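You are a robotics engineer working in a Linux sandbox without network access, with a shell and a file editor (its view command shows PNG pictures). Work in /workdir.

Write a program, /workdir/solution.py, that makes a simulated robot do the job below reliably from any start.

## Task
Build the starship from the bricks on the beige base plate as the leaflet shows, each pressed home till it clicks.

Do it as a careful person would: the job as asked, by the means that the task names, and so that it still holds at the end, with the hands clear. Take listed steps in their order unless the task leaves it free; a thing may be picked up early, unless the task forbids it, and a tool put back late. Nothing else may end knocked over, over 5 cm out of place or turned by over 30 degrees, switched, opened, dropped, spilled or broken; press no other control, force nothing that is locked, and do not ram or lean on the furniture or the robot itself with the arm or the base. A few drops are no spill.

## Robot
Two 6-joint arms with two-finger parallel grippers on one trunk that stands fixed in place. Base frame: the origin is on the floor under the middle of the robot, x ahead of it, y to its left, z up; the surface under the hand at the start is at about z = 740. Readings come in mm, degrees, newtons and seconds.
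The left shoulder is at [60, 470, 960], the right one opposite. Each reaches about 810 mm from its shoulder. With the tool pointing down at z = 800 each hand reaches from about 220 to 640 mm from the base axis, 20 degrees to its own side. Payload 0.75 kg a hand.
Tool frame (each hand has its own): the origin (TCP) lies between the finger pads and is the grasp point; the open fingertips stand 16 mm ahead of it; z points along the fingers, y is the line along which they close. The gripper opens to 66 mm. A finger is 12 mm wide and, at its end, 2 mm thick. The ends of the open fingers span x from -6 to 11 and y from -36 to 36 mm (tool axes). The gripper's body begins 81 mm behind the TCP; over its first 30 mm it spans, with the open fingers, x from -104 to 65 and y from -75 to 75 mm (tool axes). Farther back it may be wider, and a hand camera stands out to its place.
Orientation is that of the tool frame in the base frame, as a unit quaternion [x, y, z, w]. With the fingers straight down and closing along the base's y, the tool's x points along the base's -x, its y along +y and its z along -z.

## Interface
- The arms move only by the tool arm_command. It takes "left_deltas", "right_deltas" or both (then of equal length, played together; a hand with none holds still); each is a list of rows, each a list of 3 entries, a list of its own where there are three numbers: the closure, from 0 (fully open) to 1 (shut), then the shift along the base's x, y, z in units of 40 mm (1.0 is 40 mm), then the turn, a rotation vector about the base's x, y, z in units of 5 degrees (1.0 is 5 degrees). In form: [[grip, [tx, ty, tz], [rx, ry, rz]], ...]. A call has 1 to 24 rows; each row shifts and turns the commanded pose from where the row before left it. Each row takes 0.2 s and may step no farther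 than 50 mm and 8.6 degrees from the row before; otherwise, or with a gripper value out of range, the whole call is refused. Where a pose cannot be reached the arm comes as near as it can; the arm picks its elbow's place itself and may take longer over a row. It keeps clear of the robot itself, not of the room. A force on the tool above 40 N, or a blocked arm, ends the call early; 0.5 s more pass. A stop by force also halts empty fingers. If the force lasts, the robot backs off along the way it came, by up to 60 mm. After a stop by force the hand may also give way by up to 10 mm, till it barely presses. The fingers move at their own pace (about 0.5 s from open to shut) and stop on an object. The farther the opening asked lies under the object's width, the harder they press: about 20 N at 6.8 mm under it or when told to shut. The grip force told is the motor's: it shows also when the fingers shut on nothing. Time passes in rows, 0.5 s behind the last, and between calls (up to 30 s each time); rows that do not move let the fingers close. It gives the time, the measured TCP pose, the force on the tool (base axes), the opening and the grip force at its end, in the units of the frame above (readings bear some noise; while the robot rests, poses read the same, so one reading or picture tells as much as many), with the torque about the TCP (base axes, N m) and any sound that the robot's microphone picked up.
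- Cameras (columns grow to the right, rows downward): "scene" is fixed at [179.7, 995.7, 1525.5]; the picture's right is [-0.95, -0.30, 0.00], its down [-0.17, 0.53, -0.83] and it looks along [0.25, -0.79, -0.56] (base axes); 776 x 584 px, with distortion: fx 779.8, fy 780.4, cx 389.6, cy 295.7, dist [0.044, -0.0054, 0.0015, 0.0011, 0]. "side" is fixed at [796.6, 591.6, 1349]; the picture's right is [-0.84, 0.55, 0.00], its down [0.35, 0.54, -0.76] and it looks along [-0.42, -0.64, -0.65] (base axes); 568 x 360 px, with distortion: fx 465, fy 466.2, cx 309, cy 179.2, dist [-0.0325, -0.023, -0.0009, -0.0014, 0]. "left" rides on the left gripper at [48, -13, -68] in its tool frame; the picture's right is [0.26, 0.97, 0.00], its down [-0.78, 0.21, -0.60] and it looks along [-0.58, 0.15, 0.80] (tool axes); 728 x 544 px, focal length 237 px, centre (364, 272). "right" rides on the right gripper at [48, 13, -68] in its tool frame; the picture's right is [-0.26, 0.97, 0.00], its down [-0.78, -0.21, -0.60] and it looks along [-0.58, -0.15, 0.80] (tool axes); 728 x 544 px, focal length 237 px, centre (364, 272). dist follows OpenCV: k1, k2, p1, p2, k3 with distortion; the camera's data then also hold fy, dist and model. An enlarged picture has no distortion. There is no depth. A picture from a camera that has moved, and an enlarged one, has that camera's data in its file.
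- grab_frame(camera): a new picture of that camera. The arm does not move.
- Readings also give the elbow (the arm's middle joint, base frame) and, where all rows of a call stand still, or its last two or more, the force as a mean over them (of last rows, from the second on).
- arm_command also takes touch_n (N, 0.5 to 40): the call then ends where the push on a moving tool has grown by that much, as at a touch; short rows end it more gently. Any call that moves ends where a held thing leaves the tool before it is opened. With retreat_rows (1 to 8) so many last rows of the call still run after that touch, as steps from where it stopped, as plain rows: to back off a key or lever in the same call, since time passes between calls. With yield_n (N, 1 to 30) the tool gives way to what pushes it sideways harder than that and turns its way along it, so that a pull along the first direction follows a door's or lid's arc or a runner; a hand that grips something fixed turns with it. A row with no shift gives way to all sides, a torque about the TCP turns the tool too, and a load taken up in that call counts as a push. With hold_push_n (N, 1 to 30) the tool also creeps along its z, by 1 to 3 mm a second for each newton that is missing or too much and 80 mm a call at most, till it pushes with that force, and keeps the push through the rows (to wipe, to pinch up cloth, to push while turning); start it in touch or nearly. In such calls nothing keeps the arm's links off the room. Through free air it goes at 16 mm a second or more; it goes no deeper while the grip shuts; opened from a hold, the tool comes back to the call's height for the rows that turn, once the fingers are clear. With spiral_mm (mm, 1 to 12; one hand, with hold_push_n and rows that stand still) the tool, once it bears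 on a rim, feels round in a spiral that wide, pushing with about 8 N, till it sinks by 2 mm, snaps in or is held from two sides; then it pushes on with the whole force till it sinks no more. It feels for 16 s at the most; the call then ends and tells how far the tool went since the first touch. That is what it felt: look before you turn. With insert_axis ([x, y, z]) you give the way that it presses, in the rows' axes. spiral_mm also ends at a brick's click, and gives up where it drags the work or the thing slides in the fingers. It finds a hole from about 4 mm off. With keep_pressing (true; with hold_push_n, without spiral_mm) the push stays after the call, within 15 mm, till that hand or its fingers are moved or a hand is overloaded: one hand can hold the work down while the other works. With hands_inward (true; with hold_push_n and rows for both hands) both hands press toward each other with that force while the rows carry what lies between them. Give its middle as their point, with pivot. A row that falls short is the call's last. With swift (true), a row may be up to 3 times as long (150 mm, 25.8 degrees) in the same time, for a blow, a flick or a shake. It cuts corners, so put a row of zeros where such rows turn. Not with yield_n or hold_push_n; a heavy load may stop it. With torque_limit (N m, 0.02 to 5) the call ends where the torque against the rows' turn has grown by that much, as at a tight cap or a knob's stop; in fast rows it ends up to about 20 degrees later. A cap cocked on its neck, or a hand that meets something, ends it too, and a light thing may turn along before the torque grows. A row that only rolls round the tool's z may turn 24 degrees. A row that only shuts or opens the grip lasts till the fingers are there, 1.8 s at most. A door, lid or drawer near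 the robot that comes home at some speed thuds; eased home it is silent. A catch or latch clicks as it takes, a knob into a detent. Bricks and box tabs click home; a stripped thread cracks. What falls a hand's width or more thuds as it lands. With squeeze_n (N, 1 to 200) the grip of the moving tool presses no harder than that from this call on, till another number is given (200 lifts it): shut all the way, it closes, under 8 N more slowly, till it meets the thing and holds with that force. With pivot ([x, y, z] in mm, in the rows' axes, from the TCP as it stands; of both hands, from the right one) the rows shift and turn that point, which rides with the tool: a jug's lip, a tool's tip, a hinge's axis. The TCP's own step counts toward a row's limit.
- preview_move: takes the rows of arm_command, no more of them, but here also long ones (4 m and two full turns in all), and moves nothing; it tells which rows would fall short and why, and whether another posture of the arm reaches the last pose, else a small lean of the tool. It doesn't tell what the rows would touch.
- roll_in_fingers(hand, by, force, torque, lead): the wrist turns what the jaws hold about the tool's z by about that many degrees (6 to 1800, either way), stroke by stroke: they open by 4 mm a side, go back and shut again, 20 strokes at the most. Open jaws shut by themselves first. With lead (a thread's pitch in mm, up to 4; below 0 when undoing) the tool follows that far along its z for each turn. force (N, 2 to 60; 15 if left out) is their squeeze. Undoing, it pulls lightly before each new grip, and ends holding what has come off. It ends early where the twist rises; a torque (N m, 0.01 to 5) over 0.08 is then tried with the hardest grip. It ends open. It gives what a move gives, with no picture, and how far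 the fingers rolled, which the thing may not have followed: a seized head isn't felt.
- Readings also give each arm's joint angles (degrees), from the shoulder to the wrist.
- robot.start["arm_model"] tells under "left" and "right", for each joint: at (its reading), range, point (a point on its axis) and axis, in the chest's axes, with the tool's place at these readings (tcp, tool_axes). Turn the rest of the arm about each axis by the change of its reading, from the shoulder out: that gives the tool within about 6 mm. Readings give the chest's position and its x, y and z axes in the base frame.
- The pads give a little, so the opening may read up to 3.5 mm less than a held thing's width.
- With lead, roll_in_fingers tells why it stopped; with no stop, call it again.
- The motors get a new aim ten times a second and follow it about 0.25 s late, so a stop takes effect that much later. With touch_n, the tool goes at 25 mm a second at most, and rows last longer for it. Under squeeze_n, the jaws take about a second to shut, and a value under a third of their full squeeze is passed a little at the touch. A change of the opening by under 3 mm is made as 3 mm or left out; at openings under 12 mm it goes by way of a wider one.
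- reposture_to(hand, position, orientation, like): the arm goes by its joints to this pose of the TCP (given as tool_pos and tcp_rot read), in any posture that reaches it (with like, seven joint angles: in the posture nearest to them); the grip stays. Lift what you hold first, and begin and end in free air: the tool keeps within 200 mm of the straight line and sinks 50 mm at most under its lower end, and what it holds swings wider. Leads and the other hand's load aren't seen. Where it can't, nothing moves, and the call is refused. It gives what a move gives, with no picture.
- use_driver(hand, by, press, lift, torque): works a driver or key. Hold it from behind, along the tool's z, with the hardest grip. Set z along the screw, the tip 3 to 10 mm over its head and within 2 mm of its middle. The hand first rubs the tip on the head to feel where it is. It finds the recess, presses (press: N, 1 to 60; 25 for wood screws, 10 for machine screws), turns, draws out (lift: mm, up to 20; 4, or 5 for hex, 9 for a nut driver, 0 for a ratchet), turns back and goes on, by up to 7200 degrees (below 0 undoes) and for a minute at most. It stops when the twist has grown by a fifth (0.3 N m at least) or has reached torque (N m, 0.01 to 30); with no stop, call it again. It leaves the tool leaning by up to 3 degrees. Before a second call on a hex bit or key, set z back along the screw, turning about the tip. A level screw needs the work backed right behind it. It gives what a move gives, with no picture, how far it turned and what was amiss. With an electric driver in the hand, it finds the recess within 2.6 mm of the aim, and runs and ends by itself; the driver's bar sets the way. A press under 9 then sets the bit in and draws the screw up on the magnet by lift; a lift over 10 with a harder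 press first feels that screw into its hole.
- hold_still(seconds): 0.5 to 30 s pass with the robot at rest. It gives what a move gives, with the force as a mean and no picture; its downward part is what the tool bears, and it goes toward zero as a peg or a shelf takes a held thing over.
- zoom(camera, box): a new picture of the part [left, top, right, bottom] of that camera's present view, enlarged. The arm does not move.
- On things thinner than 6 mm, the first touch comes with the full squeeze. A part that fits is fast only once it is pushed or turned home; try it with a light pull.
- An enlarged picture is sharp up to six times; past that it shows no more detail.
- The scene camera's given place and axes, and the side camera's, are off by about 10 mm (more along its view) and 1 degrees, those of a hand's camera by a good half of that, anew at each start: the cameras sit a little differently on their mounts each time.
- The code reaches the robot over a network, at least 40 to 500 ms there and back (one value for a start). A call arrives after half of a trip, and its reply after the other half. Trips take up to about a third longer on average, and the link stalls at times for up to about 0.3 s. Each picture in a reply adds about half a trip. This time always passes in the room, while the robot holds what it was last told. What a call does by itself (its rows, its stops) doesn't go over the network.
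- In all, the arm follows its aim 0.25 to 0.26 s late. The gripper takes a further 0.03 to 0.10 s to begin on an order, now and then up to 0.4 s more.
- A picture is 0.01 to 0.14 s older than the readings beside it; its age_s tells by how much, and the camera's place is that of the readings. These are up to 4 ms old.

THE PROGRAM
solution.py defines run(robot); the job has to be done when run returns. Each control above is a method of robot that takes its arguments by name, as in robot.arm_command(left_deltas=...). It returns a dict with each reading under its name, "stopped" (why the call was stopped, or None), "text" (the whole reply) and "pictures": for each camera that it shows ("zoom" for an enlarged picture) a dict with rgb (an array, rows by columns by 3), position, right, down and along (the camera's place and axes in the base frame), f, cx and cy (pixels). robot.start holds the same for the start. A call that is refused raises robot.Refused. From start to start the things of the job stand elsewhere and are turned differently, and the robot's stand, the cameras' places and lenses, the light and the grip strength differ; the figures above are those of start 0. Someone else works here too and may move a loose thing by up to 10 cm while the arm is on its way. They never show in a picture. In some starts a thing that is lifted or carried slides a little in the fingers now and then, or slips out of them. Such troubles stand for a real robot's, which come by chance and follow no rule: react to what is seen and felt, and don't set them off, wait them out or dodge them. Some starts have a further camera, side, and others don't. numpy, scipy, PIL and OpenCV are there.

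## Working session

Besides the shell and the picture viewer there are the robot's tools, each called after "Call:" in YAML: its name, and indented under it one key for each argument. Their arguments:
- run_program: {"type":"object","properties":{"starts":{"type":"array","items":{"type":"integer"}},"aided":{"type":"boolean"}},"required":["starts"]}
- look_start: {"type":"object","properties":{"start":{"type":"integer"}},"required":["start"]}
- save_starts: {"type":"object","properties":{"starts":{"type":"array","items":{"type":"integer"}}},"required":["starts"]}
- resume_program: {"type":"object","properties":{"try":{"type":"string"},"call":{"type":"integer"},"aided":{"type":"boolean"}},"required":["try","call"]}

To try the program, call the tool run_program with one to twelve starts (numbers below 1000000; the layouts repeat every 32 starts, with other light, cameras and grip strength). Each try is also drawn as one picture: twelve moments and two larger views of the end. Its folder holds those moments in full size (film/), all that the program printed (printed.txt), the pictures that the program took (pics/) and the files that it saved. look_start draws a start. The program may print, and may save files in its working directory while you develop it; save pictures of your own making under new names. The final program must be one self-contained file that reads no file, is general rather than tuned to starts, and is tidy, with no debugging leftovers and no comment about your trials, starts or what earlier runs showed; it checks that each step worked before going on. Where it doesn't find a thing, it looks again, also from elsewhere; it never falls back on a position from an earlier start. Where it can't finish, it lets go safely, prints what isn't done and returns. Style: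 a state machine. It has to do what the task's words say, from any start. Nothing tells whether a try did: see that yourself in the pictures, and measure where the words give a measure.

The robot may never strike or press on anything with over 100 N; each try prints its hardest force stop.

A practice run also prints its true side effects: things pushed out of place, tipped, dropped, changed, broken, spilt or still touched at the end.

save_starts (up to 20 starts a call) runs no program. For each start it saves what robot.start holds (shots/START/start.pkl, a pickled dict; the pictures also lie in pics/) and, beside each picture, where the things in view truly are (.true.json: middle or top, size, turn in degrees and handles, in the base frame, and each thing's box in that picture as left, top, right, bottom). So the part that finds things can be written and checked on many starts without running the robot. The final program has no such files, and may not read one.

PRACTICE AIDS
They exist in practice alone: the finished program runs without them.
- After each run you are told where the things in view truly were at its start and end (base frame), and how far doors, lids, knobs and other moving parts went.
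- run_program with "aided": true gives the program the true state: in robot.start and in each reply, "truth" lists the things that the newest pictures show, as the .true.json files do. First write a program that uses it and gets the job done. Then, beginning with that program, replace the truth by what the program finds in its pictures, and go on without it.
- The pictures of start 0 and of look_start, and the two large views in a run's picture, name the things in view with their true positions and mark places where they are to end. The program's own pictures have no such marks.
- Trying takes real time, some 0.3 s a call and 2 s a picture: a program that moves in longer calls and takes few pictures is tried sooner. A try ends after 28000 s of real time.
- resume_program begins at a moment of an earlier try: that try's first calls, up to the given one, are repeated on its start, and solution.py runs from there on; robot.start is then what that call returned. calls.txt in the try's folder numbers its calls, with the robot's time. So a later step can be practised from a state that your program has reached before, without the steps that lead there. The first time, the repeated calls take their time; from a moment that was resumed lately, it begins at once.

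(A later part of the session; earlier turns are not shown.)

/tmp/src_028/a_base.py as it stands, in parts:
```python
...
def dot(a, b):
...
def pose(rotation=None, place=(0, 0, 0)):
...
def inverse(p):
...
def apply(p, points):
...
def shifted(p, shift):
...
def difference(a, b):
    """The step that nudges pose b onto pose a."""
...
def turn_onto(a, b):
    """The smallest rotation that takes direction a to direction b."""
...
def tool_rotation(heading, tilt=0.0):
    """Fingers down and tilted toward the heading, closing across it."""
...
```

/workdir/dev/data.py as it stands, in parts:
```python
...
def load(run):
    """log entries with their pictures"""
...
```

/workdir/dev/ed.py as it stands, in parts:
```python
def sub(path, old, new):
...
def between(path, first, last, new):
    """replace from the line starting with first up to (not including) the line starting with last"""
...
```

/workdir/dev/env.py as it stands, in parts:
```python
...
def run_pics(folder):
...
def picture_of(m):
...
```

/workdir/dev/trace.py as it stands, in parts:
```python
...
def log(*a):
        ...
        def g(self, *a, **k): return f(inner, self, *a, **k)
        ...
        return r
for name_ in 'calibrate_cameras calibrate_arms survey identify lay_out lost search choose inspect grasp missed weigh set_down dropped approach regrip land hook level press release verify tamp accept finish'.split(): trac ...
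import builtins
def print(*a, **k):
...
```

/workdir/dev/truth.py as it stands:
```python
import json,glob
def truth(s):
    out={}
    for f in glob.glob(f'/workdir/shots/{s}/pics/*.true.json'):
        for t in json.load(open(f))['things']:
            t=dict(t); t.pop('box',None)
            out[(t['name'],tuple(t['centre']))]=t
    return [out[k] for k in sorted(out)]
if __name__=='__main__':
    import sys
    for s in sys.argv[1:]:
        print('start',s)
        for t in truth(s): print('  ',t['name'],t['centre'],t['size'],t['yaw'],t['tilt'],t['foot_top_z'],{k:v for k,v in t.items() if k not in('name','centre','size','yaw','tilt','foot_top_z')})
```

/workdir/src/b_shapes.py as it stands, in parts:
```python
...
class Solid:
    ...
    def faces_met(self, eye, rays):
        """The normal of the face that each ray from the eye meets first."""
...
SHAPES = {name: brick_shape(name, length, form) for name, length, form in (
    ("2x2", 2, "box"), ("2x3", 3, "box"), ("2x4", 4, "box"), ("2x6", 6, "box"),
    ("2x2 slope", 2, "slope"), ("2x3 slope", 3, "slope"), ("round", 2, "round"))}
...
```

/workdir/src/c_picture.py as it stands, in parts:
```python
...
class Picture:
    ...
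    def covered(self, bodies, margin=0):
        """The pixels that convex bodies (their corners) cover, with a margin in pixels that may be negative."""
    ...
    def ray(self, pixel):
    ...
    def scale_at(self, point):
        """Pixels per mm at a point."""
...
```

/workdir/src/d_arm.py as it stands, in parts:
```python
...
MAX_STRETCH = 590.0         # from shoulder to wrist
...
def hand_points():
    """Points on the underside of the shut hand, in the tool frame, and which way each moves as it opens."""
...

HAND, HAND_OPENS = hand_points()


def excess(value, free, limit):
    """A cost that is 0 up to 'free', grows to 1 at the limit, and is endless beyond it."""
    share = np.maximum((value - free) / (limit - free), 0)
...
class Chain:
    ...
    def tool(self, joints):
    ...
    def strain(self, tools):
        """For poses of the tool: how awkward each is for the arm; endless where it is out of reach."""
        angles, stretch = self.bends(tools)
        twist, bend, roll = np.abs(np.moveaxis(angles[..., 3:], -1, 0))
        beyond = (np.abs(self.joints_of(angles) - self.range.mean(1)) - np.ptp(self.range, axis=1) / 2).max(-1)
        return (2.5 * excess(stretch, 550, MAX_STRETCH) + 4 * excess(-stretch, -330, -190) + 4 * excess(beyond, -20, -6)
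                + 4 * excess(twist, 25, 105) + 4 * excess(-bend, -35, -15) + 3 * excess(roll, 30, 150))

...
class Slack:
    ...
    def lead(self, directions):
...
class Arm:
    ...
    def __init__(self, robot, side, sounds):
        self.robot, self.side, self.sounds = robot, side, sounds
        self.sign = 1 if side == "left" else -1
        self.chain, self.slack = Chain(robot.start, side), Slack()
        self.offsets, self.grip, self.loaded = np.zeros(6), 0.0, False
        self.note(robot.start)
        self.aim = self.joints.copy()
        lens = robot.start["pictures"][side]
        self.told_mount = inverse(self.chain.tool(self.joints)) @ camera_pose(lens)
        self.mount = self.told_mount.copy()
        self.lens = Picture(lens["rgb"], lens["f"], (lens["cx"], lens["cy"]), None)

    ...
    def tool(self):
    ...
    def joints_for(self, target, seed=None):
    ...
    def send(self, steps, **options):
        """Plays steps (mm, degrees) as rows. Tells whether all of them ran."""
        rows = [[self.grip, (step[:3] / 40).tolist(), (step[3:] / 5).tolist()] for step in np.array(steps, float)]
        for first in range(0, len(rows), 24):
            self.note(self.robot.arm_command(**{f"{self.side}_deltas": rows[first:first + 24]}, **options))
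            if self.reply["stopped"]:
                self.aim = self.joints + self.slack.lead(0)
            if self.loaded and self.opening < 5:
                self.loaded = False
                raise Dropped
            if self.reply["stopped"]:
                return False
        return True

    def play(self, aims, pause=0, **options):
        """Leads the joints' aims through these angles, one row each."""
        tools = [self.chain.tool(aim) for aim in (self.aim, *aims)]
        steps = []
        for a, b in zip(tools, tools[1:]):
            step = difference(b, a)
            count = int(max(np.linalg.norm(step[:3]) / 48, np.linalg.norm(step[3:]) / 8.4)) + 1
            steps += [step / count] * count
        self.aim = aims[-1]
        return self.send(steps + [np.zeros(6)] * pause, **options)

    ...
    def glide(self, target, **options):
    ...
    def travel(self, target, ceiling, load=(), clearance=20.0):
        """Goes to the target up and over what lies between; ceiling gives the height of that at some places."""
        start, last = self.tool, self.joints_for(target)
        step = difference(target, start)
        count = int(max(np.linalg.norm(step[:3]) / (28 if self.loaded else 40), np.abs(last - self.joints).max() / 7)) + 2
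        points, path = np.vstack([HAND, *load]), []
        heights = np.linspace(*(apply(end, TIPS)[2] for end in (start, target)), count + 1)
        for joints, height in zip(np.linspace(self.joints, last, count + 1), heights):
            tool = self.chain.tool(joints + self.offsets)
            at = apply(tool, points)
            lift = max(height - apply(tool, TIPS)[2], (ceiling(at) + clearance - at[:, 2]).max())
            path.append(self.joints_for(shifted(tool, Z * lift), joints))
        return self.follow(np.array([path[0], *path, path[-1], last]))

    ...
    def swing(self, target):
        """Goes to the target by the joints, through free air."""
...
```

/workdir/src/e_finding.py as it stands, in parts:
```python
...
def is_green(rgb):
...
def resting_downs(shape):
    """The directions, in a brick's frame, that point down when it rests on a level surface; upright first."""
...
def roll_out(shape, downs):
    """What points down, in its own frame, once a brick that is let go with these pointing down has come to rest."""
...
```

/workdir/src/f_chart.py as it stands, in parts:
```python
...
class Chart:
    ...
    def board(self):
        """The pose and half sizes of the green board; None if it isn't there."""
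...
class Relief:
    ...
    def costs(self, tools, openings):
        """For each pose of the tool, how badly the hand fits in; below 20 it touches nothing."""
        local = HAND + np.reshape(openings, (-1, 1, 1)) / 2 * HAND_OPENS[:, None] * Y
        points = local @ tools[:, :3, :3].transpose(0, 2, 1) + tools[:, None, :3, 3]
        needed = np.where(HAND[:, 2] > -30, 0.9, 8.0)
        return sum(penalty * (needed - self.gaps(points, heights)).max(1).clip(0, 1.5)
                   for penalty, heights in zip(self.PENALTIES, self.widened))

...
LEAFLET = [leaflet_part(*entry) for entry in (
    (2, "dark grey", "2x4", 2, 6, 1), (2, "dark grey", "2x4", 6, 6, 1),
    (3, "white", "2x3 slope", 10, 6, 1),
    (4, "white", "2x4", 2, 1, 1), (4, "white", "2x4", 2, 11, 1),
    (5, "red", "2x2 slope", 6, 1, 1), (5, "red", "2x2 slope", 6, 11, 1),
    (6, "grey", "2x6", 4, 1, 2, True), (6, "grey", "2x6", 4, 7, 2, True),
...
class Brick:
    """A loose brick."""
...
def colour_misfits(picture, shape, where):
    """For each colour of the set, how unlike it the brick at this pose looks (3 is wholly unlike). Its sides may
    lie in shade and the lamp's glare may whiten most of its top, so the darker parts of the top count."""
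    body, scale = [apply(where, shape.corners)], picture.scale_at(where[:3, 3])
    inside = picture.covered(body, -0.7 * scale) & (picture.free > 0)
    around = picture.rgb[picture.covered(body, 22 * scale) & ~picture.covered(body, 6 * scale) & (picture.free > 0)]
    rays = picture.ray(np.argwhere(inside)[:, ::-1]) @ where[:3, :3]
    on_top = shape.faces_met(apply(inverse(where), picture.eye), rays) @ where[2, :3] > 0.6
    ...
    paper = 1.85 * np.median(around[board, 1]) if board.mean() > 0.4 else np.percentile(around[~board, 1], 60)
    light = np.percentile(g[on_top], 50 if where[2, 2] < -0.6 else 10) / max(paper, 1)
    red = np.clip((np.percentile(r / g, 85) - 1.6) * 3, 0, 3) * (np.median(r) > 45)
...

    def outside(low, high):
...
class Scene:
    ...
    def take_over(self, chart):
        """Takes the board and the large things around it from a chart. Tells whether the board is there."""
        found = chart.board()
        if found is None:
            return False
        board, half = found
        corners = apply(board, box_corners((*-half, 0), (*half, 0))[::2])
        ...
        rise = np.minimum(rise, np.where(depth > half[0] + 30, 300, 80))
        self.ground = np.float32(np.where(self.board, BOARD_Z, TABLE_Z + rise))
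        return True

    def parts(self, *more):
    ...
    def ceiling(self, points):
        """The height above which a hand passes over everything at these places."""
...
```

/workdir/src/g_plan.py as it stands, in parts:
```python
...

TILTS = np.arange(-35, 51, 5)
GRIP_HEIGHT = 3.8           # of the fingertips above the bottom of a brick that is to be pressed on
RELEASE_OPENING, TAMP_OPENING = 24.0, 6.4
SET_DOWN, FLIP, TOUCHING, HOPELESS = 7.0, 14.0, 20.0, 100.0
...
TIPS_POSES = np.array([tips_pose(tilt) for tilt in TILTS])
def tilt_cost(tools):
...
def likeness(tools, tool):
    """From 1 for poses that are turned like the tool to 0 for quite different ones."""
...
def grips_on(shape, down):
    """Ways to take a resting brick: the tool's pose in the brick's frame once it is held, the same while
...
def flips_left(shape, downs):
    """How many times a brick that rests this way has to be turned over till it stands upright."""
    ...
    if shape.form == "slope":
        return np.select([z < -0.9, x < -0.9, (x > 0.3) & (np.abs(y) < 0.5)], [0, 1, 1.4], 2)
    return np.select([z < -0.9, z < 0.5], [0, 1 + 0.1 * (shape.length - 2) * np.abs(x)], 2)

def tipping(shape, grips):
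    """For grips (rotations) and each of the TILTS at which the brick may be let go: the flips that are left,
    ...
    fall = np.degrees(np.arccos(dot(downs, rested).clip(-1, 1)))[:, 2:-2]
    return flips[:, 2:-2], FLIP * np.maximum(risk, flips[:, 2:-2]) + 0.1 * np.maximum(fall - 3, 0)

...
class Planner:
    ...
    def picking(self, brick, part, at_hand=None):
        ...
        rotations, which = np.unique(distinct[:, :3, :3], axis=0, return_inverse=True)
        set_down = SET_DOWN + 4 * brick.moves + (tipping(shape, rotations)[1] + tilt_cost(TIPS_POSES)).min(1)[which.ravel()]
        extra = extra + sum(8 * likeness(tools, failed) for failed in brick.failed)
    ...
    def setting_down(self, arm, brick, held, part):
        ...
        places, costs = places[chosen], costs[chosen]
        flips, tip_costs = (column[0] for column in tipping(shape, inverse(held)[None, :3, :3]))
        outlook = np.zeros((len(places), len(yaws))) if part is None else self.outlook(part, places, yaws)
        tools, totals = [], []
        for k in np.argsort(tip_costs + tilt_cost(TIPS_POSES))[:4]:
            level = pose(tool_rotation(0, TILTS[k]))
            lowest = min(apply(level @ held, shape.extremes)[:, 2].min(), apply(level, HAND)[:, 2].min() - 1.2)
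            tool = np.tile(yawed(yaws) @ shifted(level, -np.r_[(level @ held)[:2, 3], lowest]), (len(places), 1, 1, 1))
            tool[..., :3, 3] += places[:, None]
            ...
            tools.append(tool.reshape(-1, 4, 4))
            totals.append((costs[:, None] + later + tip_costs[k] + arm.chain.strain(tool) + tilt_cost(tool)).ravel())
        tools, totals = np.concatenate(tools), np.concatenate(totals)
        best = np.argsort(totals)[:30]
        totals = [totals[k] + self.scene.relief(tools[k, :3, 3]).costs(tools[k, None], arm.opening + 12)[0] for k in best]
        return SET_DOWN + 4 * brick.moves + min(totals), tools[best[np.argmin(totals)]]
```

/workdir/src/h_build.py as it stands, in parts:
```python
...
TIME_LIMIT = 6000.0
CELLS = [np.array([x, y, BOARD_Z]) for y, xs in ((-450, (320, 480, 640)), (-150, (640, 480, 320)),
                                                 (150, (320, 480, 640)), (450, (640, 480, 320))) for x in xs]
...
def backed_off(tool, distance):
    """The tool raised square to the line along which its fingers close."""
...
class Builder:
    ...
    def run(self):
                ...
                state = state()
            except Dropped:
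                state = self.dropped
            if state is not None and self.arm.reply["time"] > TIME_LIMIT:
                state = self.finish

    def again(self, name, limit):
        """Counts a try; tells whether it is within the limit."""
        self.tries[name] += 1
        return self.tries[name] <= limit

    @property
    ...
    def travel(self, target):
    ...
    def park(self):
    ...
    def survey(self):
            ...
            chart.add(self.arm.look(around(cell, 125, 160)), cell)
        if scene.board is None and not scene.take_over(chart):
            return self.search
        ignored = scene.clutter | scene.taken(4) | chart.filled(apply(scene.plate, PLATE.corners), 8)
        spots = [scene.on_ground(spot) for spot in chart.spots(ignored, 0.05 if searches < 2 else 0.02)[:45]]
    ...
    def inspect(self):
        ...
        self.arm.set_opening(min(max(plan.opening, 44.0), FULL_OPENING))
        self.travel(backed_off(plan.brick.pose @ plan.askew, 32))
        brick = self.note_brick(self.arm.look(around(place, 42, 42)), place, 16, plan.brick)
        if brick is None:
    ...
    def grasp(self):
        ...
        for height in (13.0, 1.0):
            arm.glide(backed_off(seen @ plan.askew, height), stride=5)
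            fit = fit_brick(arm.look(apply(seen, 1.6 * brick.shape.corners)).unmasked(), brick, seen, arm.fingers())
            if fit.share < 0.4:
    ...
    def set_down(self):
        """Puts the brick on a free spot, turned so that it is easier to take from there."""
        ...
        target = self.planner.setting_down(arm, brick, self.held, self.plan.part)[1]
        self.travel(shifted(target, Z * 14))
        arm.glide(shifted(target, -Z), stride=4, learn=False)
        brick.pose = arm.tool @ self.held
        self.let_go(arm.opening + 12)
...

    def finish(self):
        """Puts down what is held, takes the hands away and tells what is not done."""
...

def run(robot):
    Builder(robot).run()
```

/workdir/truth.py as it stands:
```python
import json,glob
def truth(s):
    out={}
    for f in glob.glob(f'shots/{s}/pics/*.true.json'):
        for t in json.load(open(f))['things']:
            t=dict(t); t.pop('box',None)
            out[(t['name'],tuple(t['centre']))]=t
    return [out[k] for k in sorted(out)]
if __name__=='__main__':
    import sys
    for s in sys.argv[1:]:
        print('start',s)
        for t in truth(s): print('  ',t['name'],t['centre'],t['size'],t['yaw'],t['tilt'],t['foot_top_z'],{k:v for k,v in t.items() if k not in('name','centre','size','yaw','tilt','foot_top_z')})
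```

View /tmp/v.png

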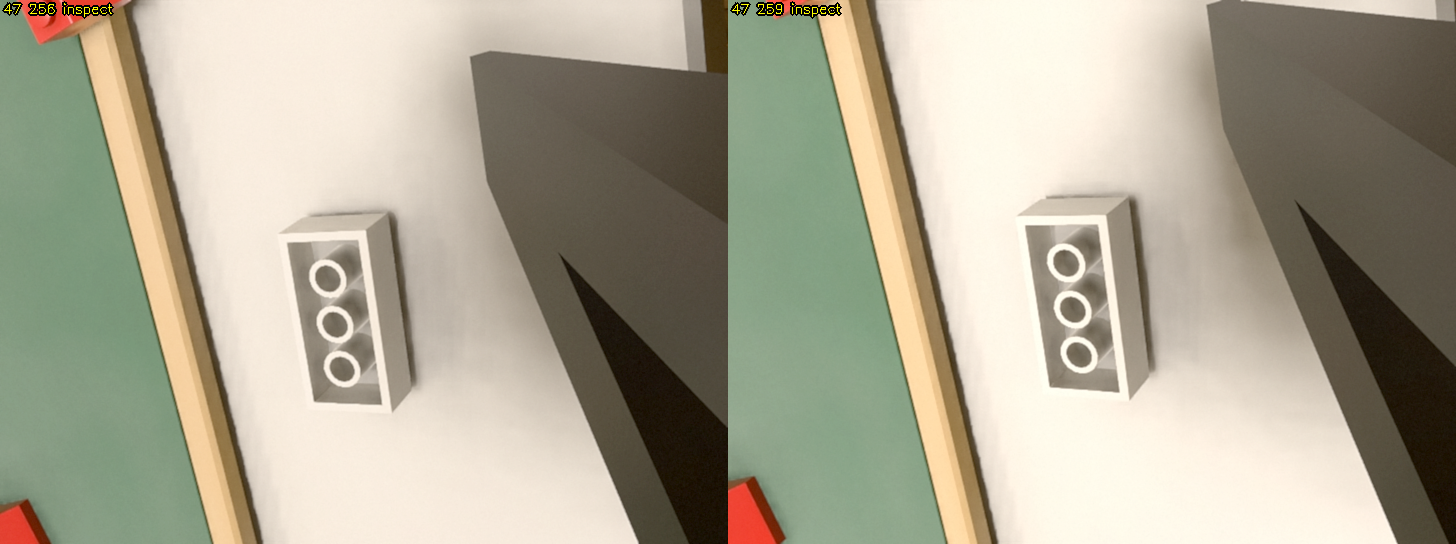

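```bash
cd /workdir/dev; cat > col6.py <<'E'
from env import *
for folder in sorted(glob.glob('/workdir/runs/0[23]*')):
    if not os.path.exists(folder+'/pics.pkl'): continue
    try: ms=run_pics(folder)
    except Exception: continue
    for m in ms:
        f=m.get('found')
        if not f or 'file' not in m or f[2][2,2]>-0.6 or f[0]=='red': continue
        picture=picture_of(m); shape=SHAPES[f[1]]; where=f[2]
        body, scale = [apply(where, shape.corners)], picture.scale_at(where[:3, 3])
        inside = picture.covered(body, -0.7 * scale) & (picture.free > 0)
        around = picture.rgb[picture.covered(body, 22 * scale) & ~picture.covered(body, 6 * scale) & (picture.free > 0)]
        rays = picture.ray(np.argwhere(inside)[:, ::-1]) @ where[:3, :3]
        on_top = shape.faces_met(apply(inverse(where), picture.eye), rays) @ where[2, :3] > 0.6
        inner = picture.rgb[inside].clip(1); board, (r, g, b) = is_green(around), inner.T
        paper = 1.85 * np.median(around[board, 1]) if board.mean() > 0.4 else np.percentile(around[~board, 1], 60)
        if on_top.sum()>20: print(os.path.basename(folder),m['n'],m['tag'],f[:2],'board',board.mean()>0.4,np.percentile(g[on_top],(10,50,70,85,95))/paper)
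E
python3 col6.py
```

```text
022_start0 92 identify ('blue', '2x2 slope') board False [0.25 0.62 0.84 0.86 0.95]
022_start13 63 identify ('grey', '2x6') board False [0.14 0.43 0.6  0.77 0.8 ]
022_start13 75 identify ('dark grey', '2x4') board False [0.03 0.1  0.38 0.51 0.52]
022_start13 76 identify ('white', '2x3 slope') board False [0.8  0.9  0.94 0.96 0.97]
022_start13 328 inspect ('dark grey', '2x4') board False [0.01 0.1  0.37 0.59 0.66]
022_start13 344 set_down ('white', '2x4') board True [0.19 0.84 0.94 1.02 1.06]
022_start13 361 identify ('dark grey', '2x4') board True [0.01 0.08 0.27 0.37 0.4 ]
022_start13 363 identify ('grey', '2x6') board False [0.07 0.3  0.59 0.72 0.93]
022_start13 882 identify ('dark grey', '2x4') board True [0.01 0.21 0.3  0.51 0.56]
022_start13 885 identify ('white', '2x3 slope') board False [0.57 0.99 1.01 1.01 1.03]
022_start13 913 identify ('grey', '2x6') board False [0.06 0.3  0.53 0.65 0.8 ]
027_start13 63 identify ('grey', '2x6') board False [0.14 0.43 0.6  0.78 0.8 ]
027_start13 73 identify ('dark grey', '2x4') board False [0.04 0.11 0.36 0.51 0.52]
027_start13 74 identify ('white', '2x3 slope') board False [0.66 1.09 1.1  1.11 1.12]
027_start13 126 inspect ('dark grey', '2x4') board False [0.01 0.08 0.3  0.59 0.66]
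027_start13 145 set_down ('white', '2x4') board True [0.17 0.8  0.93 1.02 1.08]
027_start13 158 identify ('grey', '2x6') board False [0.04 0.26 0.58 0.7  0.89]
027_start13 168 identify ('dark grey', '2x4') board True [0.01 0.11 0.28 0.51 0.58]
027_start13 172 inspect ('dark grey', '2x4') board True [0.01 0.08 0.2  0.28 0.37]
027_start13 187 set_down ('dark grey', '2x4') board True [0.18 0.61 0.66 0.72 0.77]
027_start13 189 inspect ('white', '2x4') board True [0.34 0.83 0.89 0.93 0.98]
027_start6 265 identify ('white', '2x2 slope') board False [0.22 0.53 0.93 1.12 1.23]
027_start7 75 identify ('white', '2x2 slope') board False [0.73 1.02 1.03 1.04 1.04]
027_start7 93 identify ('blue', '2x2 slope') board False [0.24 0.53 0.77 0.89 0.92]
030_start45 63 identify ('grey', '2x6') board False [0.09 0.36 0.6  0.79 0.83]
030_start45 77 identify ('dark grey', '2x4') board False [0.01 0.07 0.34 0.55 0.61]
030_start45 128 inspect ('grey', '2x6') board False [0.4  0.74 0.86 0.92 1.  ]
030_start45 164 inspect ('dark grey', '2x4') board False [0.01 0.07 0.35 0.59 0.66]
030_start45 179 set_down ('dark grey', '2x4') board True [0.01 0.14 0.22 0.54 0.61]
030_start45 183 inspect ('dark grey', '2x4') board True [0.01 0.1  0.2  0.47 0.53]
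030_start47 78 identify ('dark grey', '2x4') board False [0.38 0.6  0.92 1.12 1.17]
030_start47 153 identify ('white', '2x4') board False [0.44 0.67 0.96 1.12 1.21]
030_start47 199 inspect ('white', '2x4') board False [0.9  1.05 1.11 1.13 1.14]
030_start47 214 missed ('white', '2x4') board False [0.9  1.07 1.16 1.21 1.24]
030_start47 222 identify ('white', '2x4') board False [0.54 0.75 0.88 1.08 1.19]
030_start47 225 inspect ('white', '2x4') board False [0.53 0.7  0.92 1.1  1.15]
030_start47 244 missed ('white', '2x4') board False [0.69 0.79 0.91 1.07 1.1 ]
030_start47 252 identify ('white', '2x4') board False [0.58 0.81 0.89 1.02 1.03]
030_start47 256 inspect ('dark grey', '2x4') board False [0.49 0.64 0.89 1.03 1.05]
030_start47 259 inspect ('dark grey', '2x4') board False [0.46 0.61 0.88 1.03 1.05]
030_start47 280 identify ('white', '2x4') board False [0.52 0.74 0.89 1.02 1.03]
030_start47 289 identify ('white', '2x4') board False [0.69 0.89 0.95 1.02 1.03]
030_start47 292 inspect ('white', '2x4') board False [0.51 0.69 0.92 1.03 1.04]
030_start47 318 identify ('dark grey', '2x4') board False [0.43 0.55 0.9  1.03 1.03]
030_start47 335 inspect ('dark grey', '2x4') board False [0.9  1.02 1.03 1.03 1.04]
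030_start47 350 missed ('dark grey', '2x4') board False [0.73 0.89 0.93 0.99 1.02]
030_start47 353 inspect ('dark grey', '2x4') board False [0.53 0.75 0.88 0.99 1.02]
030_start47 371 missed ('dark grey', '2x4') board False [0.77 0.98 1.   1.02 1.03]
030_start47 376 inspect ('dark grey', '2x4') board False [0.24 0.52 0.83 0.98 1.01]
030_start47 392 set_down ('dark grey', '2x4') board True [0.3  0.64 1.06 1.27 1.32]
030_start47 397 inspect ('dark grey', '2x4') board True [0.69 0.92 1.   1.04 1.05]
030_start53 96 identify ('black', 'round') board False [0.01 0.37 0.45 0.51 0.58]
030_start53 106 inspect ('black', 'round') board False [0.17 0.42 0.49 0.54 0.63]
030_start58 176 set_down ('white', '2x2 slope') board True [0.65 1.07 1.15 1.21 1.28]
030_start58 178 inspect ('white', '2x2 slope') board True [0.33 0.66 1.12 1.15 1.19]
030_start58 193 set_down ('white', '2x2 slope') board True [0.29 0.66 1.14 1.2  1.25]
030_start58 195 inspect ('white', '2x2 slope') board True [0.34 0.73 1.11 1.15 1.19]
030_start58 209 set_down ('white', '2x2 slope') board True [0.34 0.62 1.1  1.14 1.17]
030_start58 211 inspect ('white', '2x2 slope') board True [0.38 0.66 1.1  1.13 1.17]
030_start58 225 set_down ('white', '2x2 slope') board True [0.3  0.66 1.14 1.2  1.23]
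030_start58 227 inspect ('white', '2x2 slope') board True [0.37 0.74 1.13 1.16 1.2 ]
030_start58 246 set_down ('white', '2x2 slope') board True [0.35 0.62 1.1  1.14 1.17]
```

```bash
cd /workdir/dev; cat > body5.py <<'E'
from env import *
rows=pickle.load(open('/tmp/body_rows.pkl','rb'))
Bs=np.array([r[1] for r in rows]); hit=np.array([r[3] for r in rows])>0
H=np.array([(x,s*y,z) for s in (-1,1) for x,y,z in ((3,35,16),(-104,75,-81),(65,75,-81),(66,38,-55),(-135,30,-100))])
def gap(Bs,x0,z0):
    P=np.einsum('nij,kj->nki',Bs[:,:3,:3],H)+Bs[:,None,:3,3]
    return np.maximum(P[...,0]-x0,P[...,2]-z0).min(1)
for x0,z0 in ((180,832),(180,845),(185,840),(180,850),(185,850)):
    g=gap(Bs,x0,z0); near=hit&(Bs[:,0,3]>235)
    print(x0,z0,'hit',np.percentile(g[hit],[0,2,50,90,98,100]),'x>235',np.percentile(g[near],[0,2,50,90,98,100]),'free',np.percentile(g[~hit],[0,2,10]))
    for T in (pose(tool_rotation(161,-34),(318,53,824)),pose(tool_rotation(178,-35),(305,-7,822)),pose(tool_rotation(-167,-20),(312,-150,786))): print('   fail',gap(T[None],x0,z0),end='')
    print()
E
python3 body5.py
```

```text
180 832 hit [-34.19 -27.43   2.82  22.01  82.19  84.95] x>235 [-34.19 -28.57  -5.52  20.76  30.2   37.94] free [ 3.37 11.18 81.72]
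   fail [-0.59]   fail [-5.52]   fail [-5.45]
180 845 hit [-36.86 -32.08  -0.41  19.86  69.19  71.95] x>235 [-36.86 -33.18 -10.36  15.78  26.15  37.94] free [-9.63 -1.82 68.72]
   fail [-13.59]   fail [-18.52]   fail [-11.2]
185 840 hit [-39.19 -32.72  -3.53  16.19  74.19  76.95] x>235 [-39.19 -34.74 -11.73  14.64  25.2   32.94] free [-4.63  3.18 73.72]
   fail [-8.59]   fail [-13.52]   fail [-12.09]
180 850 hit [-40.27 -32.92  -1.06  18.29  64.19  66.95] x>235 [-40.27 -33.87 -12.37  13.87  24.25  37.94] free [-14.63  -6.82  63.72]
   fail [-18.59]   fail [-23.52]   fail [-16.2]
185 850 hit [-41.86 -37.08  -5.41  14.86  64.19  66.95] x>235 [-41.86 -38.18 -15.36  10.78  21.15  32.94] free [-14.63  -6.82  63.72]
   fail [-18.59]   fail [-23.52]   fail [-16.2]
```

```bash
cd /workdir/dev; cat > body5.py <<'E'
from env import *
rows=pickle.load(open('/tmp/body_rows.pkl','rb'))
rows=[r for r in rows if not (abs(r[1][1,3])>300 and r[1][2,3]>=849)]
Bs=np.array([r[1] for r in rows]); hit=np.array([r[3] for r in rows])>0
F=np.array([pose(tool_rotation(161,-34),(318,53,824)),pose(tool_rotation(178,-35),(305,-7,822)),pose(tool_rotation(-167,-20),(312,-150,786))])
def gap(Bs,v):
    H=np.array([(x,s*y,z) for s in (-1,1) for x,y,z in (*v[2:].reshape(-1,3),)]+[(-135,-30,-100),(-135,30,-100)])
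    P=np.einsum('nij,kj->nki',Bs[:,:3,:3],H)+Bs[:,None,:3,3]
    return np.maximum(P[...,0]-v[0],P[...,2]-v[1]).min(1)
def res(v):
    g=gap(Bs,v); return np.r_[np.where(hit,g,np.minimum(g,0)),5*gap(F,v)]
rng=np.random.default_rng(0)
for K in (2,3,4):
    best=None
    for t in range(40):
        v=np.r_[180,830,np.c_[rng.normal(0,35,K),rng.uniform(20,70,K),16-np.sort(rng.uniform(0,120,K))].ravel()]
        r=least_squares(res,v,loss='soft_l1',f_scale=5)
        if best is None or r.cost<best.cost: best=r
    e=res(best.x); print(K,best.x[:2],best.x[2:].reshape(-1,3).round(0).tolist(),'pct',np.percentile(e[:-3][hit],[0,2,50,90,98,100]),'free',e[:-3][~hit].min(),e[-3:]/5)
E
python3 body5.py
```

```text
2 [222.23 838.44] [[17.0, 0.0, 4.0], [12.0, 32.0, -56.0]] pct [-32.24 -15.45   0.11   7.14  13.31  50.84] free -4.245550767554846 [ -7.03 -11.96  -4.65]
3 [208.43 832.28] [[16.0, 5.0, 13.0], [2.0, 43.0, -45.0], [24.0, 41.0, -78.0]] pct [-16.93 -10.83   0.26   4.14  11.99  39.78] free -2.241764227588419 [-0.87 -5.8   1.52]
4 [203.   832.31] [[14.0, 11.0, 13.0], [3.0, 49.0, -46.0], [-29.0, -2261.0, -69.0], [42.0, 2.0, -72.0]] pct [-13.2   -7.98   0.19   3.32   5.63  14.54] free -1.3425551377022202 [-0.89 -5.82  1.49]
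```

```bash
cd /workdir; cat dev/ed.py; cat > /tmp/e.py <<'E'
import sys; sys.path.insert(0,'/workdir/dev')
from ed import *
sub('src/d_arm.py','''HAND, HAND_OPENS = hand_points()
''','''HAND, HAND_OPENS = hand_points()
BULGES = np.array([(x, side * y, z) for side in (-1, 1)       # the robot keeps these points of the hand
                   for x, y, z in ((16, 5, 13), (2, 43, -45), (24, 41, -78), (-135, 30, -100))])
TRUNK_EDGE = np.array([208.0, 832.0])                         # ahead of or above this edge (x, z) of its body
''')
sub('src/d_arm.py','''        return (2.5 * excess(stretch, 550, MAX_STRETCH) + 4 * excess(-stretch, -330, -190) + 4 * excess(beyond, -20, -6)
                + 4 * excess(twist, 25, 105) + 4 * excess(-bend, -35, -15) + 3 * excess(roll, 30, 150))''',
'''        gap = (tools[..., ::2, :3][..., :2, :] @ BULGES.T + (tools[..., [0, 2], 3] - TRUNK_EDGE)[..., None]).max(-2).min(-1)
        return (2.5 * excess(stretch, 550, MAX_STRETCH) + 4 * excess(-stretch, -330, -190) + 4 * excess(beyond, -20, -6)
                + 4 * excess(twist, 25, 105) + 4 * excess(-bend, -35, -15) + 3 * excess(roll, 30, 150)
                + 5 * excess(-gap, -40, -16))'''.replace('tools[..., ::2, :3][..., :2, :]','tools[..., [0, 2], :3]'))
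sub('src/d_arm.py','''        self.aim = self.joints.copy()
        lens''','''        self.aim, self.aim_guessed = self.joints.copy(), False
        lens''')
sub('src/d_arm.py','''            if self.reply["stopped"]:
                self.aim = self.joints + self.slack.lead(0)
            if self.loaded and self.opening < 5:
                self.loaded = False
                raise Dropped
            if self.reply["stopped"]:
                return False
        return True''','''            cut_short = self.reply["stopped"] or "out of reach" in self.reply["text"]
            if cut_short:
                self.aim, self.aim_guessed = self.joints + self.slack.lead(0), True
            if self.loaded and self.opening < 5:
                self.loaded = False
                raise Dropped
            if cut_short:
                return False
        return True''')
sub('src/d_arm.py','''        start, last = self.tool, self.joints_for(target)
        step = difference(target, start)
        count = int(max(np.linalg.norm(step[:3]) / (28''','''        if self.aim_guessed:
            self.glide(shifted(self.tool, Z * max(ceiling(self.tool[None, :3, 3])[0] + 50 - self.tool[2, 3], 5)), learn=False)
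            self.swing(shifted(self.tool, Z * 5))
        start, last = self.tool, self.joints_for(target)
        step = difference(target, start)
        count = int(max(np.linalg.norm(step[:3]) / (28''')
sub('src/d_arm.py','''            self.aim = aim
        except''','''            self.aim, self.aim_guessed = aim, False
        except''')
sub('src/f_chart.py','50 if where[2, 2] < -0.6 else 10','70 if where[2, 2] < -0.6 else 10')
sub('src/g_plan.py','''TILTS = np.arange(-35, 51, 5)
''','''TILTS = np.arange(-35, 51, 5)               # of the hand as it takes a brick
DROP_TILTS = np.arange(-45, 66, 5)          # and as it lets one go; the steepest need a small fall
''')
sub('src/g_plan.py','''[0, 1, 1.4], 2)''','''[0, 1, 1.9], 2.2)''')
between('src/g_plan.py','def tipping(shape, grips):','0.1 * np.maximum(fall - 3, 0)','''def tipping(brick, grips):
    """For grips (rotations) and each of the DROP_TILTS: the flips that are left once the brick is let go,
    and the cost of putting it down like that."""
    tools = np.array([tool_rotation(0, tilt) for tilt in range(DROP_TILTS[0] - 10, DROP_TILTS[-1] + 11, 5)])
    downs = np.einsum("gij,tj->gti", grips, -tools[:, 2])
    rested = roll_out(brick.shape, downs)
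    flips = flips_left(brick.shape, rested)
    risk = np.lib.stride_tricks.sliding_window_view(flips, 5, axis=1) @ [0.15, 0.25, 0.2, 0.25, 0.15]
    tumble = 0.1 * np.maximum(np.degrees(np.arccos(dot(downs, rested).clip(-1, 1))) - 3, 0) + tilt_cost(tools)
    steep = 0.3 * np.abs(DROP_TILTS - DROP_TILTS.clip(TILTS[0], TILTS[-1]))
    return flips[:, 2:-2], (SET_DOWN + 4 * brick.moves + tumble[:, 2:-2] + steep
                            + FLIP * (1 + 0.2 * brick.moves) * np.maximum(risk, flips[:, 2:-2]))''')
sub('src/g_plan.py','''SET_DOWN + 4 * brick.moves + (tipping(shape, rotations)[1] + tilt_cost(TIPS_POSES)).min(1)[which.ravel()]''','''tipping(brick, rotations)[1].min(1)[which.ravel()]''')
sub('src/g_plan.py','''tipping(shape, inverse(held)[None, :3, :3]))''','''tipping(brick, inverse(held)[None, :3, :3]))''')
sub('src/g_plan.py','''        for k in np.argsort(tip_costs + tilt_cost(TIPS_POSES))[:4]:
            level = pose(tool_rotation(0, TILTS[k]))
            lowest = min(apply(level @ held, shape.extremes)[:, 2].min(), apply(level, HAND)[:, 2].min() - 1.2)
''','''        for k in np.argsort(tip_costs)[:5]:
            level = pose(tool_rotation(0, DROP_TILTS[k]))
            bottom = apply(level @ held, shape.extremes)[:, 2].min()
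            lowest = min(bottom, (apply(level, HAND)[:, 2] - 1.2 * HAND_MARGINS).min())
''')
sub('src/g_plan.py','''totals.append((costs[:, None] + later + tip_costs[k] + arm.chain.strain(tool) + tilt_cost(tool)).ravel())''',
 '''totals.append((costs[:, None] + later + arm.chain.strain(tool)).ravel() + tip_costs[k] + 0.15 * (bottom - lowest))''')
sub('src/g_plan.py','''return SET_DOWN + 4 * brick.moves + min(totals), tools''','''return min(totals), tools''')
sub('src/f_chart.py','''        needed = np.where(HAND[:, 2] > -30, 0.9, 8.0)
        return sum(penalty * (needed - self''','''        return sum(penalty * (HAND_MARGINS - self''')
sub('src/d_arm.py','''HAND, HAND_OPENS = hand_points()
''','''HAND, HAND_OPENS = hand_points()
HAND_MARGINS = np.where(HAND[:, 2] > -30, 0.9, 8.0)           # the room that each point needs below it
''')
sub('src/h_build.py','''        if scene.board is None and not scene.take_over(chart):
            return self.search
''','''        if self.cells is CELLS:
            scene.take_over(chart)
        if scene.board is None:
            return self.search
''')
sub('src/f_chart.py','''        """Takes the board and the large things around it from a chart. Tells whether the board is there."""
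        found = chart.board()
        if found is None:
            return False
''','''        """Takes the board and the large things around it from a chart of the whole table."""
        found = chart.board()
        if found is None:
            return
''')
sub('src/f_chart.py','''TABLE_Z + rise))
        return True
''','''TABLE_Z + rise))
''')
E
python3 /tmp/e.py; grep -n "def tilt_cost" -A3 src/g_plan.py; cat dev/smoke.py | head -60; cat dev/exp16.py dev/guard.py
```

```text
def sub(path, old, new):
    path = '/workdir/' + path; s = open(path).read(); assert s.count(old) == 1, (path, old, s.count(old)); open(path, 'w').write(s.replace(old, new))
def between(path, first, last, new):
    """replace from the line starting with first up to (not including) the line starting with last"""
    path = '/workdir/' + path; s = open(path).read(); assert s.count(first) == 1, (first, s.count(first)); a = s.index(first); b = s.index(last, a + 1) if last else len(s)
    open(path, 'w').write(s[:a] + new + s[b:])
37:def tilt_cost(tools):
38-    tilt = np.degrees(np.arccos((-tools[..., 2, 2]).clip(-1, 1)))
39-    return 0.04 * tilt + 0.0013 * tilt ** 2
40-
import pickle,os,sys,types
os.chdir('/tmp'); src=open('/workdir/solution.py').read(); m=types.ModuleType('s'); sys.modules['s']=m; exec(compile(src,'s','exec'),m.__dict__); globals().update({k:v for k,v in m.__dict__.items() if k[:2]!='__'})
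st=pickle.load(open('/workdir/shots/6/start.pkl','rb'))
class R:
    start=st; t=0
    class Refused(Exception): pass
    def arm_command(self,**k): R.t+=0.1; return dict(st,stopped=None,time=R.t)
    reposture_to=arm_command
    def zoom(self,camera,box): return dict(pictures={'zoom':st['pictures'][camera]},time=R.t)
b=Builder(R()); B[0]=b; b.scene.plate=pose(None,(460,100,752.2)); b.cell=LEAFLET[1].cell; b.held=inverse(pose(tool_rotation(0),(0,0,14))); b.scene.built=[LEAFLET[0]]; b.corner=CORNERS[0]
b.plan=Plan(b.arm,Brick('white',SHAPES['2x4'],np.eye(4)),LEAFLET[1],None,None,0,0,False); b.arm.loaded=True; b.home=b.scene.plate
print(b.watch(), b.watch(True), b.measure_hold([b.held,b.held])); b.arm.loaded=False
b.spots=[np.array([400.,200,752]),np.array([450.,250,752])]; print(b.identify().__name__, b.choose().__name__); print(open('/tmp/log.txt').read()[-500:])

STOP_AFTER = 3
@wrap_(Builder, 'choose')
def _(inner, self):
    odd = [b for b in self.scene.bricks if b.pose[2, 2] < 0.995 and b.moves < 5 and len(b.failed) < 3]
    if odd and not self.scene.built and self.again('odd', 14):
        PROGRESS[1] = self.arm.reply['time'] - 400
        log('ODD', [(bname(b), -b.pose[2, :3].round(2), b.moves) for b in odd]); plans = [p for p in (self.planner.picking(b, None) for b in odd) if p.cost < np.inf]
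        if plans:
            self.plan = min(plans, key=lambda p: p.cost); self.tries['inspect'] = 0; return self.inspect
    return inner(self)

# ---- development only: abort guards ----
TIME_LIMIT = 2600
PROGRESS = [0, 0]
@wrap_(Builder, 'find_plate')
def _(inner, self):
    r = inner(self)
    if r is None: raise RuntimeError('plate lost')
    return r
@wrap_(Builder, 'again')
def _(inner, self, name, limit):
    t, n = self.arm.reply['time'], len(self.scene.built)
    if n > PROGRESS[0]: PROGRESS[:] = n, t
    if t - PROGRESS[1] > (380 if n else 700): raise RuntimeError('no progress')
    return inner(self, name, limit)
```

```bash
cd /workdir; cat > /tmp/e.py <<'E'
import sys; sys.path.insert(0,'/workdir/dev')
from ed import *
sub('src/g_plan.py','np.maximum(risk, flips[:, 2:-2]))0.1 * np.maximum(fall - 3, 0)','np.maximum(risk, flips[:, 2:-2]))')
sub('src/g_plan.py','''        tools, totals = np.concatenate(tools), np.concatenate(totals)
''','''        tools = np.concatenate(tools)
        totals = np.concatenate(totals) + sum(4 * likeness(tools, failed) for failed in brick.failed)
''')
sub('src/h_build.py','''        self.travel(shifted(target, Z * 14))
        arm.glide(shifted(target, -Z), stride=4, learn=False)
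''','''        if not self.travel(shifted(target, Z * 14)) and self.again("set down", 3):
            brick.failed.append(target)
            return self.set_down
        arm.glide(shifted(target, -Z), stride=4, learn=False)
''')
sub('src/h_build.py','''        self.travel(backed_off(plan.brick.pose @ plan.askew, 32))
''','''        if not self.travel(backed_off(plan.brick.pose @ plan.askew, 32)):
            plan.brick.failed.append(plan.brick.pose @ plan.askew)
''')
sub('src/h_build.py','''            arm.glide(backed_off(seen @ plan.askew, height), stride=5)
            fit =''','''            if not arm.glide(backed_off(seen @ plan.askew, height), stride=5):
                return self.missed
            fit =''')
sub('src/h_build.py','''            except Dropped:
                state = self.dropped
            if state is not None and self.arm.reply["time"] > TIME_LIMIT:
                state = self.finish
''','''            except Dropped:
                state = self.dropped
            except (self.arm.robot.Refused, ValueError, cv2.error):
                state = self.recover if self.again("recover", 6) else None
            if state is not None and self.arm.reply["time"] > TIME_LIMIT:
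                state = self.finish
        for part in LEAFLET:
            if part not in self.scene.built:
                print(f"Not done: {part}.")
''')
between('src/h_build.py','    def finish(self):','\n\ndef run(robot)','''    def recover(self):
        """A move was refused or a picture made no sense: what is held is put down, and the table is looked over."""
        self.arm.aim_guessed = True
        if self.tries["recover"] > 3:
            return self.finish
        if self.arm.loaded:
            return self.set_down
        return self.calibrate_arms if self.home is None else self.search

    def finish(self):
        """Puts down what is held and takes the hands away."""
        while self.arm.loaded:
            self.set_down()
        self.park()
''')
sub('dev/trace.py','tamp accept finish','tamp accept recover finish')
sub('dev/trace.py','''        r = inner(self)
        if name == 'lay_out':''','''        try: r = inner(self)
        except Dropped: raise
        except Exception: log(traceback.format_exc()); print('EXC', name, traceback.format_exc()[-200:]); raise
        if name == 'lay_out':''')
E
python3 /tmp/e.py; sed -n 85,102p src/g_plan.py; cat > dev/flip1.py <<'E'
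from env import *
for name in ('2x2 slope','2x3 slope','2x4','2x6','2x2','round'):
    s=SHAPES[name]; print(name)
    for down in resting_downs(s)[1:]:
        held,askew,op,extra=grips_on(s,tuple(np.round(down,6)))
        rot,idx=np.unique(held[:,:3,:3].round(3),axis=0,return_index=True)
        fl,c=tipping(Brick('red',s,None),held[idx,:3,:3])
        R=turn_onto(down,-Z); rows=[]
        for k,i in enumerate(idx):
            T=pose(R)@held[i]; t=np.degrees(np.arctan2(-T[2,0],-T[2,2])); j=c[k].argmin()
            rows.append((round(float(c[k,j]+tilt_cost(T)+extra[i]),1),int(round(t)),int(DROP_TILTS[j]),float(fl[k,j])))
        print('  down',down.round(2),flips_left(s,down),sorted(set(rows))[:7])
E
cd dev; python3 flip1.py; cat smoke2.py | head -40
```

```text
    if shape.form == "slope":
        return np.select([z < -0.9, x < -0.9, (x > 0.3) & (np.abs(y) < 0.5)], [0, 1, 1.9], 2.2)
    return np.select([z < -0.9, z < 0.5], [0, 1 + 0.1 * (shape.length - 2) * np.abs(x)], 2)


def tipping(brick, grips):
    """For grips (rotations) and each of the DROP_TILTS: the flips that are left once the brick is let go,
    and the cost of putting it down like that."""
    tools = np.array([tool_rotation(0, tilt) for tilt in range(DROP_TILTS[0] - 10, DROP_TILTS[-1] + 11, 5)])
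    downs = np.einsum("gij,tj->gti", grips, -tools[:, 2])
    rested = roll_out(brick.shape, downs)
    flips = flips_left(brick.shape, rested)
    risk = np.lib.stride_tricks.sliding_window_view(flips, 5, axis=1) @ [0.15, 0.25, 0.2, 0.25, 0.15]
    tumble = 0.1 * np.maximum(np.degrees(np.arccos(dot(downs, rested).clip(-1, 1))) - 3, 0) + tilt_cost(tools)
    steep = 0.3 * np.abs(DROP_TILTS - DROP_TILTS.clip(TILTS[0], TILTS[-1]))
    return flips[:, 2:-2], (SET_DOWN + 4 * brick.moves + tumble[:, 2:-2] + steep
                            + FLIP * (1 + 0.2 * brick.moves) * np.maximum(risk, flips[:, 2:-2]))

2x2 slope
  down [0. 1. 0.] 2.2 [(30.3, -30, 25, 1.0), (30.3, -25, 30, 1.0), (30.3, 25, -30, 1.0), (30.3, 30, -25, 1.0), (30.4, -35, 20, 1.0), (30.4, -20, 35, 1.0), (30.4, 20, -35, 1.0)]
  down [-0. -1. -0.] 2.2 [(30.3, -30, 25, 1.0), (30.3, -25, 30, 1.0), (30.3, 25, -30, 1.0), (30.3, 30, -25, 1.0), (30.4, -35, 20, 1.0), (30.4, -20, 35, 1.0), (30.4, 20, -35, 1.0)]
  down [-1. -0. -0.] 1.0 [(14.1, -25, 25, 0.0), (14.1, 25, -25, 0.0), (14.2, -30, 25, 0.0), (14.2, -20, 30, 0.0), (14.2, 20, -30, 0.0), (14.2, 30, -25, 0.0), (14.3, -35, 20, 0.0)]
  down [0.65 0.   0.76] 1.9 [(24.9, 50, -45, 0.0), (25.3, -35, 60, 0.0), (27.2, -30, 65, 0.0), (28.4, 45, -45, 0.0), (30.9, -25, 65, 0.0), (34.6, 0, 0, 1.9), (34.8, 40, -45, 0.0)]
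2x3 slope
  down [0. 1. 0.] 2.2 [(30.6, -35, 35, 1.0), (30.6, 35, -35, 1.0), (30.7, -30, 40, 1.0), (30.7, 40, -30, 1.0), (30.8, 30, -35, 1.0), (30.9, -25, 45, 1.0), (30.9, 45, -25, 1.0)]
  down [-0. -1. -0.] 2.2 [(30.6, -35, 35, 1.0), (30.6, 35, -35, 1.0), (30.7, -30, 40, 1.0), (30.7, 40, -30, 1.0), (30.8, 30, -35, 1.0), (30.9, -25, 45, 1.0), (30.9, 45, -25, 1.0)]
  down [-1. -0. -0.] 1.0 [(14.2, -20, 20, 0.0), (14.2, 20, -20, 0.0), (14.3, -30, 25, 0.0), (14.3, -25, 15, 0.0), (14.3, -15, 25, 0.0), (14.3, 15, -25, 0.0), (14.3, 25, -15, 0.0)]
  down [0.42 0.   0.91] 1.9 [(29.0, -35, 65, 0.0), (30.3, 50, -45, 0.0), (32.6, -30, 65, 0.0), (34.6, 0, 0, 1.9), (35.0, -5, 0, 1.9), (35.0, 5, 0, 1.9), (35.1, -5, -5, 1.9)]
2x4
  down [0. 0. 1.] 2.0 [(31.3, -35, 45, 1.0093630842848647), (31.3, 45, -35, 1.0093630842848647), (31.5, -30, 50, 1.0093630842848647), (31.5, 50, -30, 1.0093630842848647), (32.7, 40, -40, 1.0093630842848647), (33.3, -25, 55, 1.0093630842848647), (34.3, 35, -45, 1.0093630842848647)]
  down [0. 1. 0.] 1.0 [(15.4, -35, 25, 0.0), (15.4, -30, 30, 0.0), (15.4, -25, 35, 0.0), (15.4, 25, -35, 0.0), (15.4, 30, -30, 0.0), (15.4, 35, -25, 0.0), (15.6, -20, 40, 0.0)]
  down [1. 0. 0.] 1.2 [(14.2, -20, 15, 0.0), (14.2, -15, 20, 0.0), (14.2, 15, -20, 0.0), (14.2, 20, -15, 0.0), (14.3, -25, 20, 0.0), (14.3, -10, 25, 0.0), (14.3, 10, -25, 0.0)]
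2x6
  down [0. 0. 1.] 2.0 [(30.5, -35, 40, 1.0199002393439343), (30.5, 40, -35, 1.0199002393439343), (30.6, -30, 45, 1.0199002393439343), (30.6, 45, -30, 1.0199002393439343), (30.9, -25, 50, 1.0199002393439343), (30.9, 50, -25, 1.0199002393439343), (31.4, 35, -35, 1.0199712319274616)]
  down [0. 1. 0.] 1.0 [(15.4, -35, 25, 0.0), (15.4, -30, 30, 0.0), (15.4, -25, 35, 0.0), (15.4, 25, -35, 0.0), (15.4, 30, -30, 0.0), (15.4, 35, -25, 0.0), (15.6, -20, 40, 0.0)]
  down [1. 0. 0.] 1.4 [(14.3, -25, 20, 0.0), (14.3, -20, 15, 0.0), (14.3, -15, 20, 0.0), (14.3, 15, -20, 0.0), (14.3, 20, -15, 0.0), (14.3, 25, -20, 0.0), (14.4, -30, 25, 0.0)]
2x2
  down [0. 0. 1.] 2.0 [(30.1, -35, 45, 1.0), (30.1, 45, -35, 1.0), (30.3, -30, 50, 1.0), (30.3, 50, -30, 1.0), (31.5, 40, -40, 1.0), (32.1, -25, 55, 1.0), (33.1, 35, -45, 1.0)]
  down [0. 1. 0.] 1.0 [(14.4, -30, 25, 0.0), (14.4, -25, 30, 0.0), (14.4, 25, -30, 0.0), (14.4, 30, -25, 0.0), (14.5, -35, 20, 0.0), (14.5, -20, 35, 0.0), (14.5, 20, -35, 0.0)]
round
  down [0. 0. 1.] 2.0 [(29.7, -35, 35, 1.0), (29.7, 35, -35, 1.0), (29.8, -30, 40, 1.0), (29.8, 40, -30, 1.0), (29.9, -35, 45, 1.0), (29.9, -25, 45, 1.0), (29.9, 45, -35, 1.0)]
  down [0. 1. 0.] 1.0 [(14.0, -25, 25, 0.0), (14.0, 25, -25, 0.0), (14.1, -30, 20, 0.0), (14.1, -20, 30, 0.0), (14.1, 20, -30, 0.0), (14.1, 30, -20, 0.0), (14.3, -35, 15, 0.0)]
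exec(open('/workdir/dev/smoke.py').read().split('print(b.watch()')[0])
b.plan.brick.pose=b.scene.plate@b.cell; b.on_studs=True; b.pry(); print(b.plate_rose(28))
t=time.time(); b.scene.built=LEAFLET[:9]; b.sounds['pop']=1
for k in (9,2,5,11,12):
    b.plan.part=LEAFLET[k]; b.cell=LEAFLET[k].cell; b.scene.built=[p for p in LEAFLET[:max(k,1)]]
    for tool,pt,f in b.planner.tampings(b.arm,b.plan.part,b.cell,b.scene.built): print(k,apply(inverse(b.cell)@tool,pt),round(tilt_of(tool)),pt,f)
print(time.time()-t); print(b.tamp().__name__, b.release().__name__, b.regrip().__name__, b.planner.placing(b.arm,inverse(b.held)[None],b.plan.part)[0], b.scene.on_top(np.array([460,100,800.])), b.accept().__name__)
b.last_place=np.array([800,100,800.]); print(b.lost().__name__, b.suspects)
```

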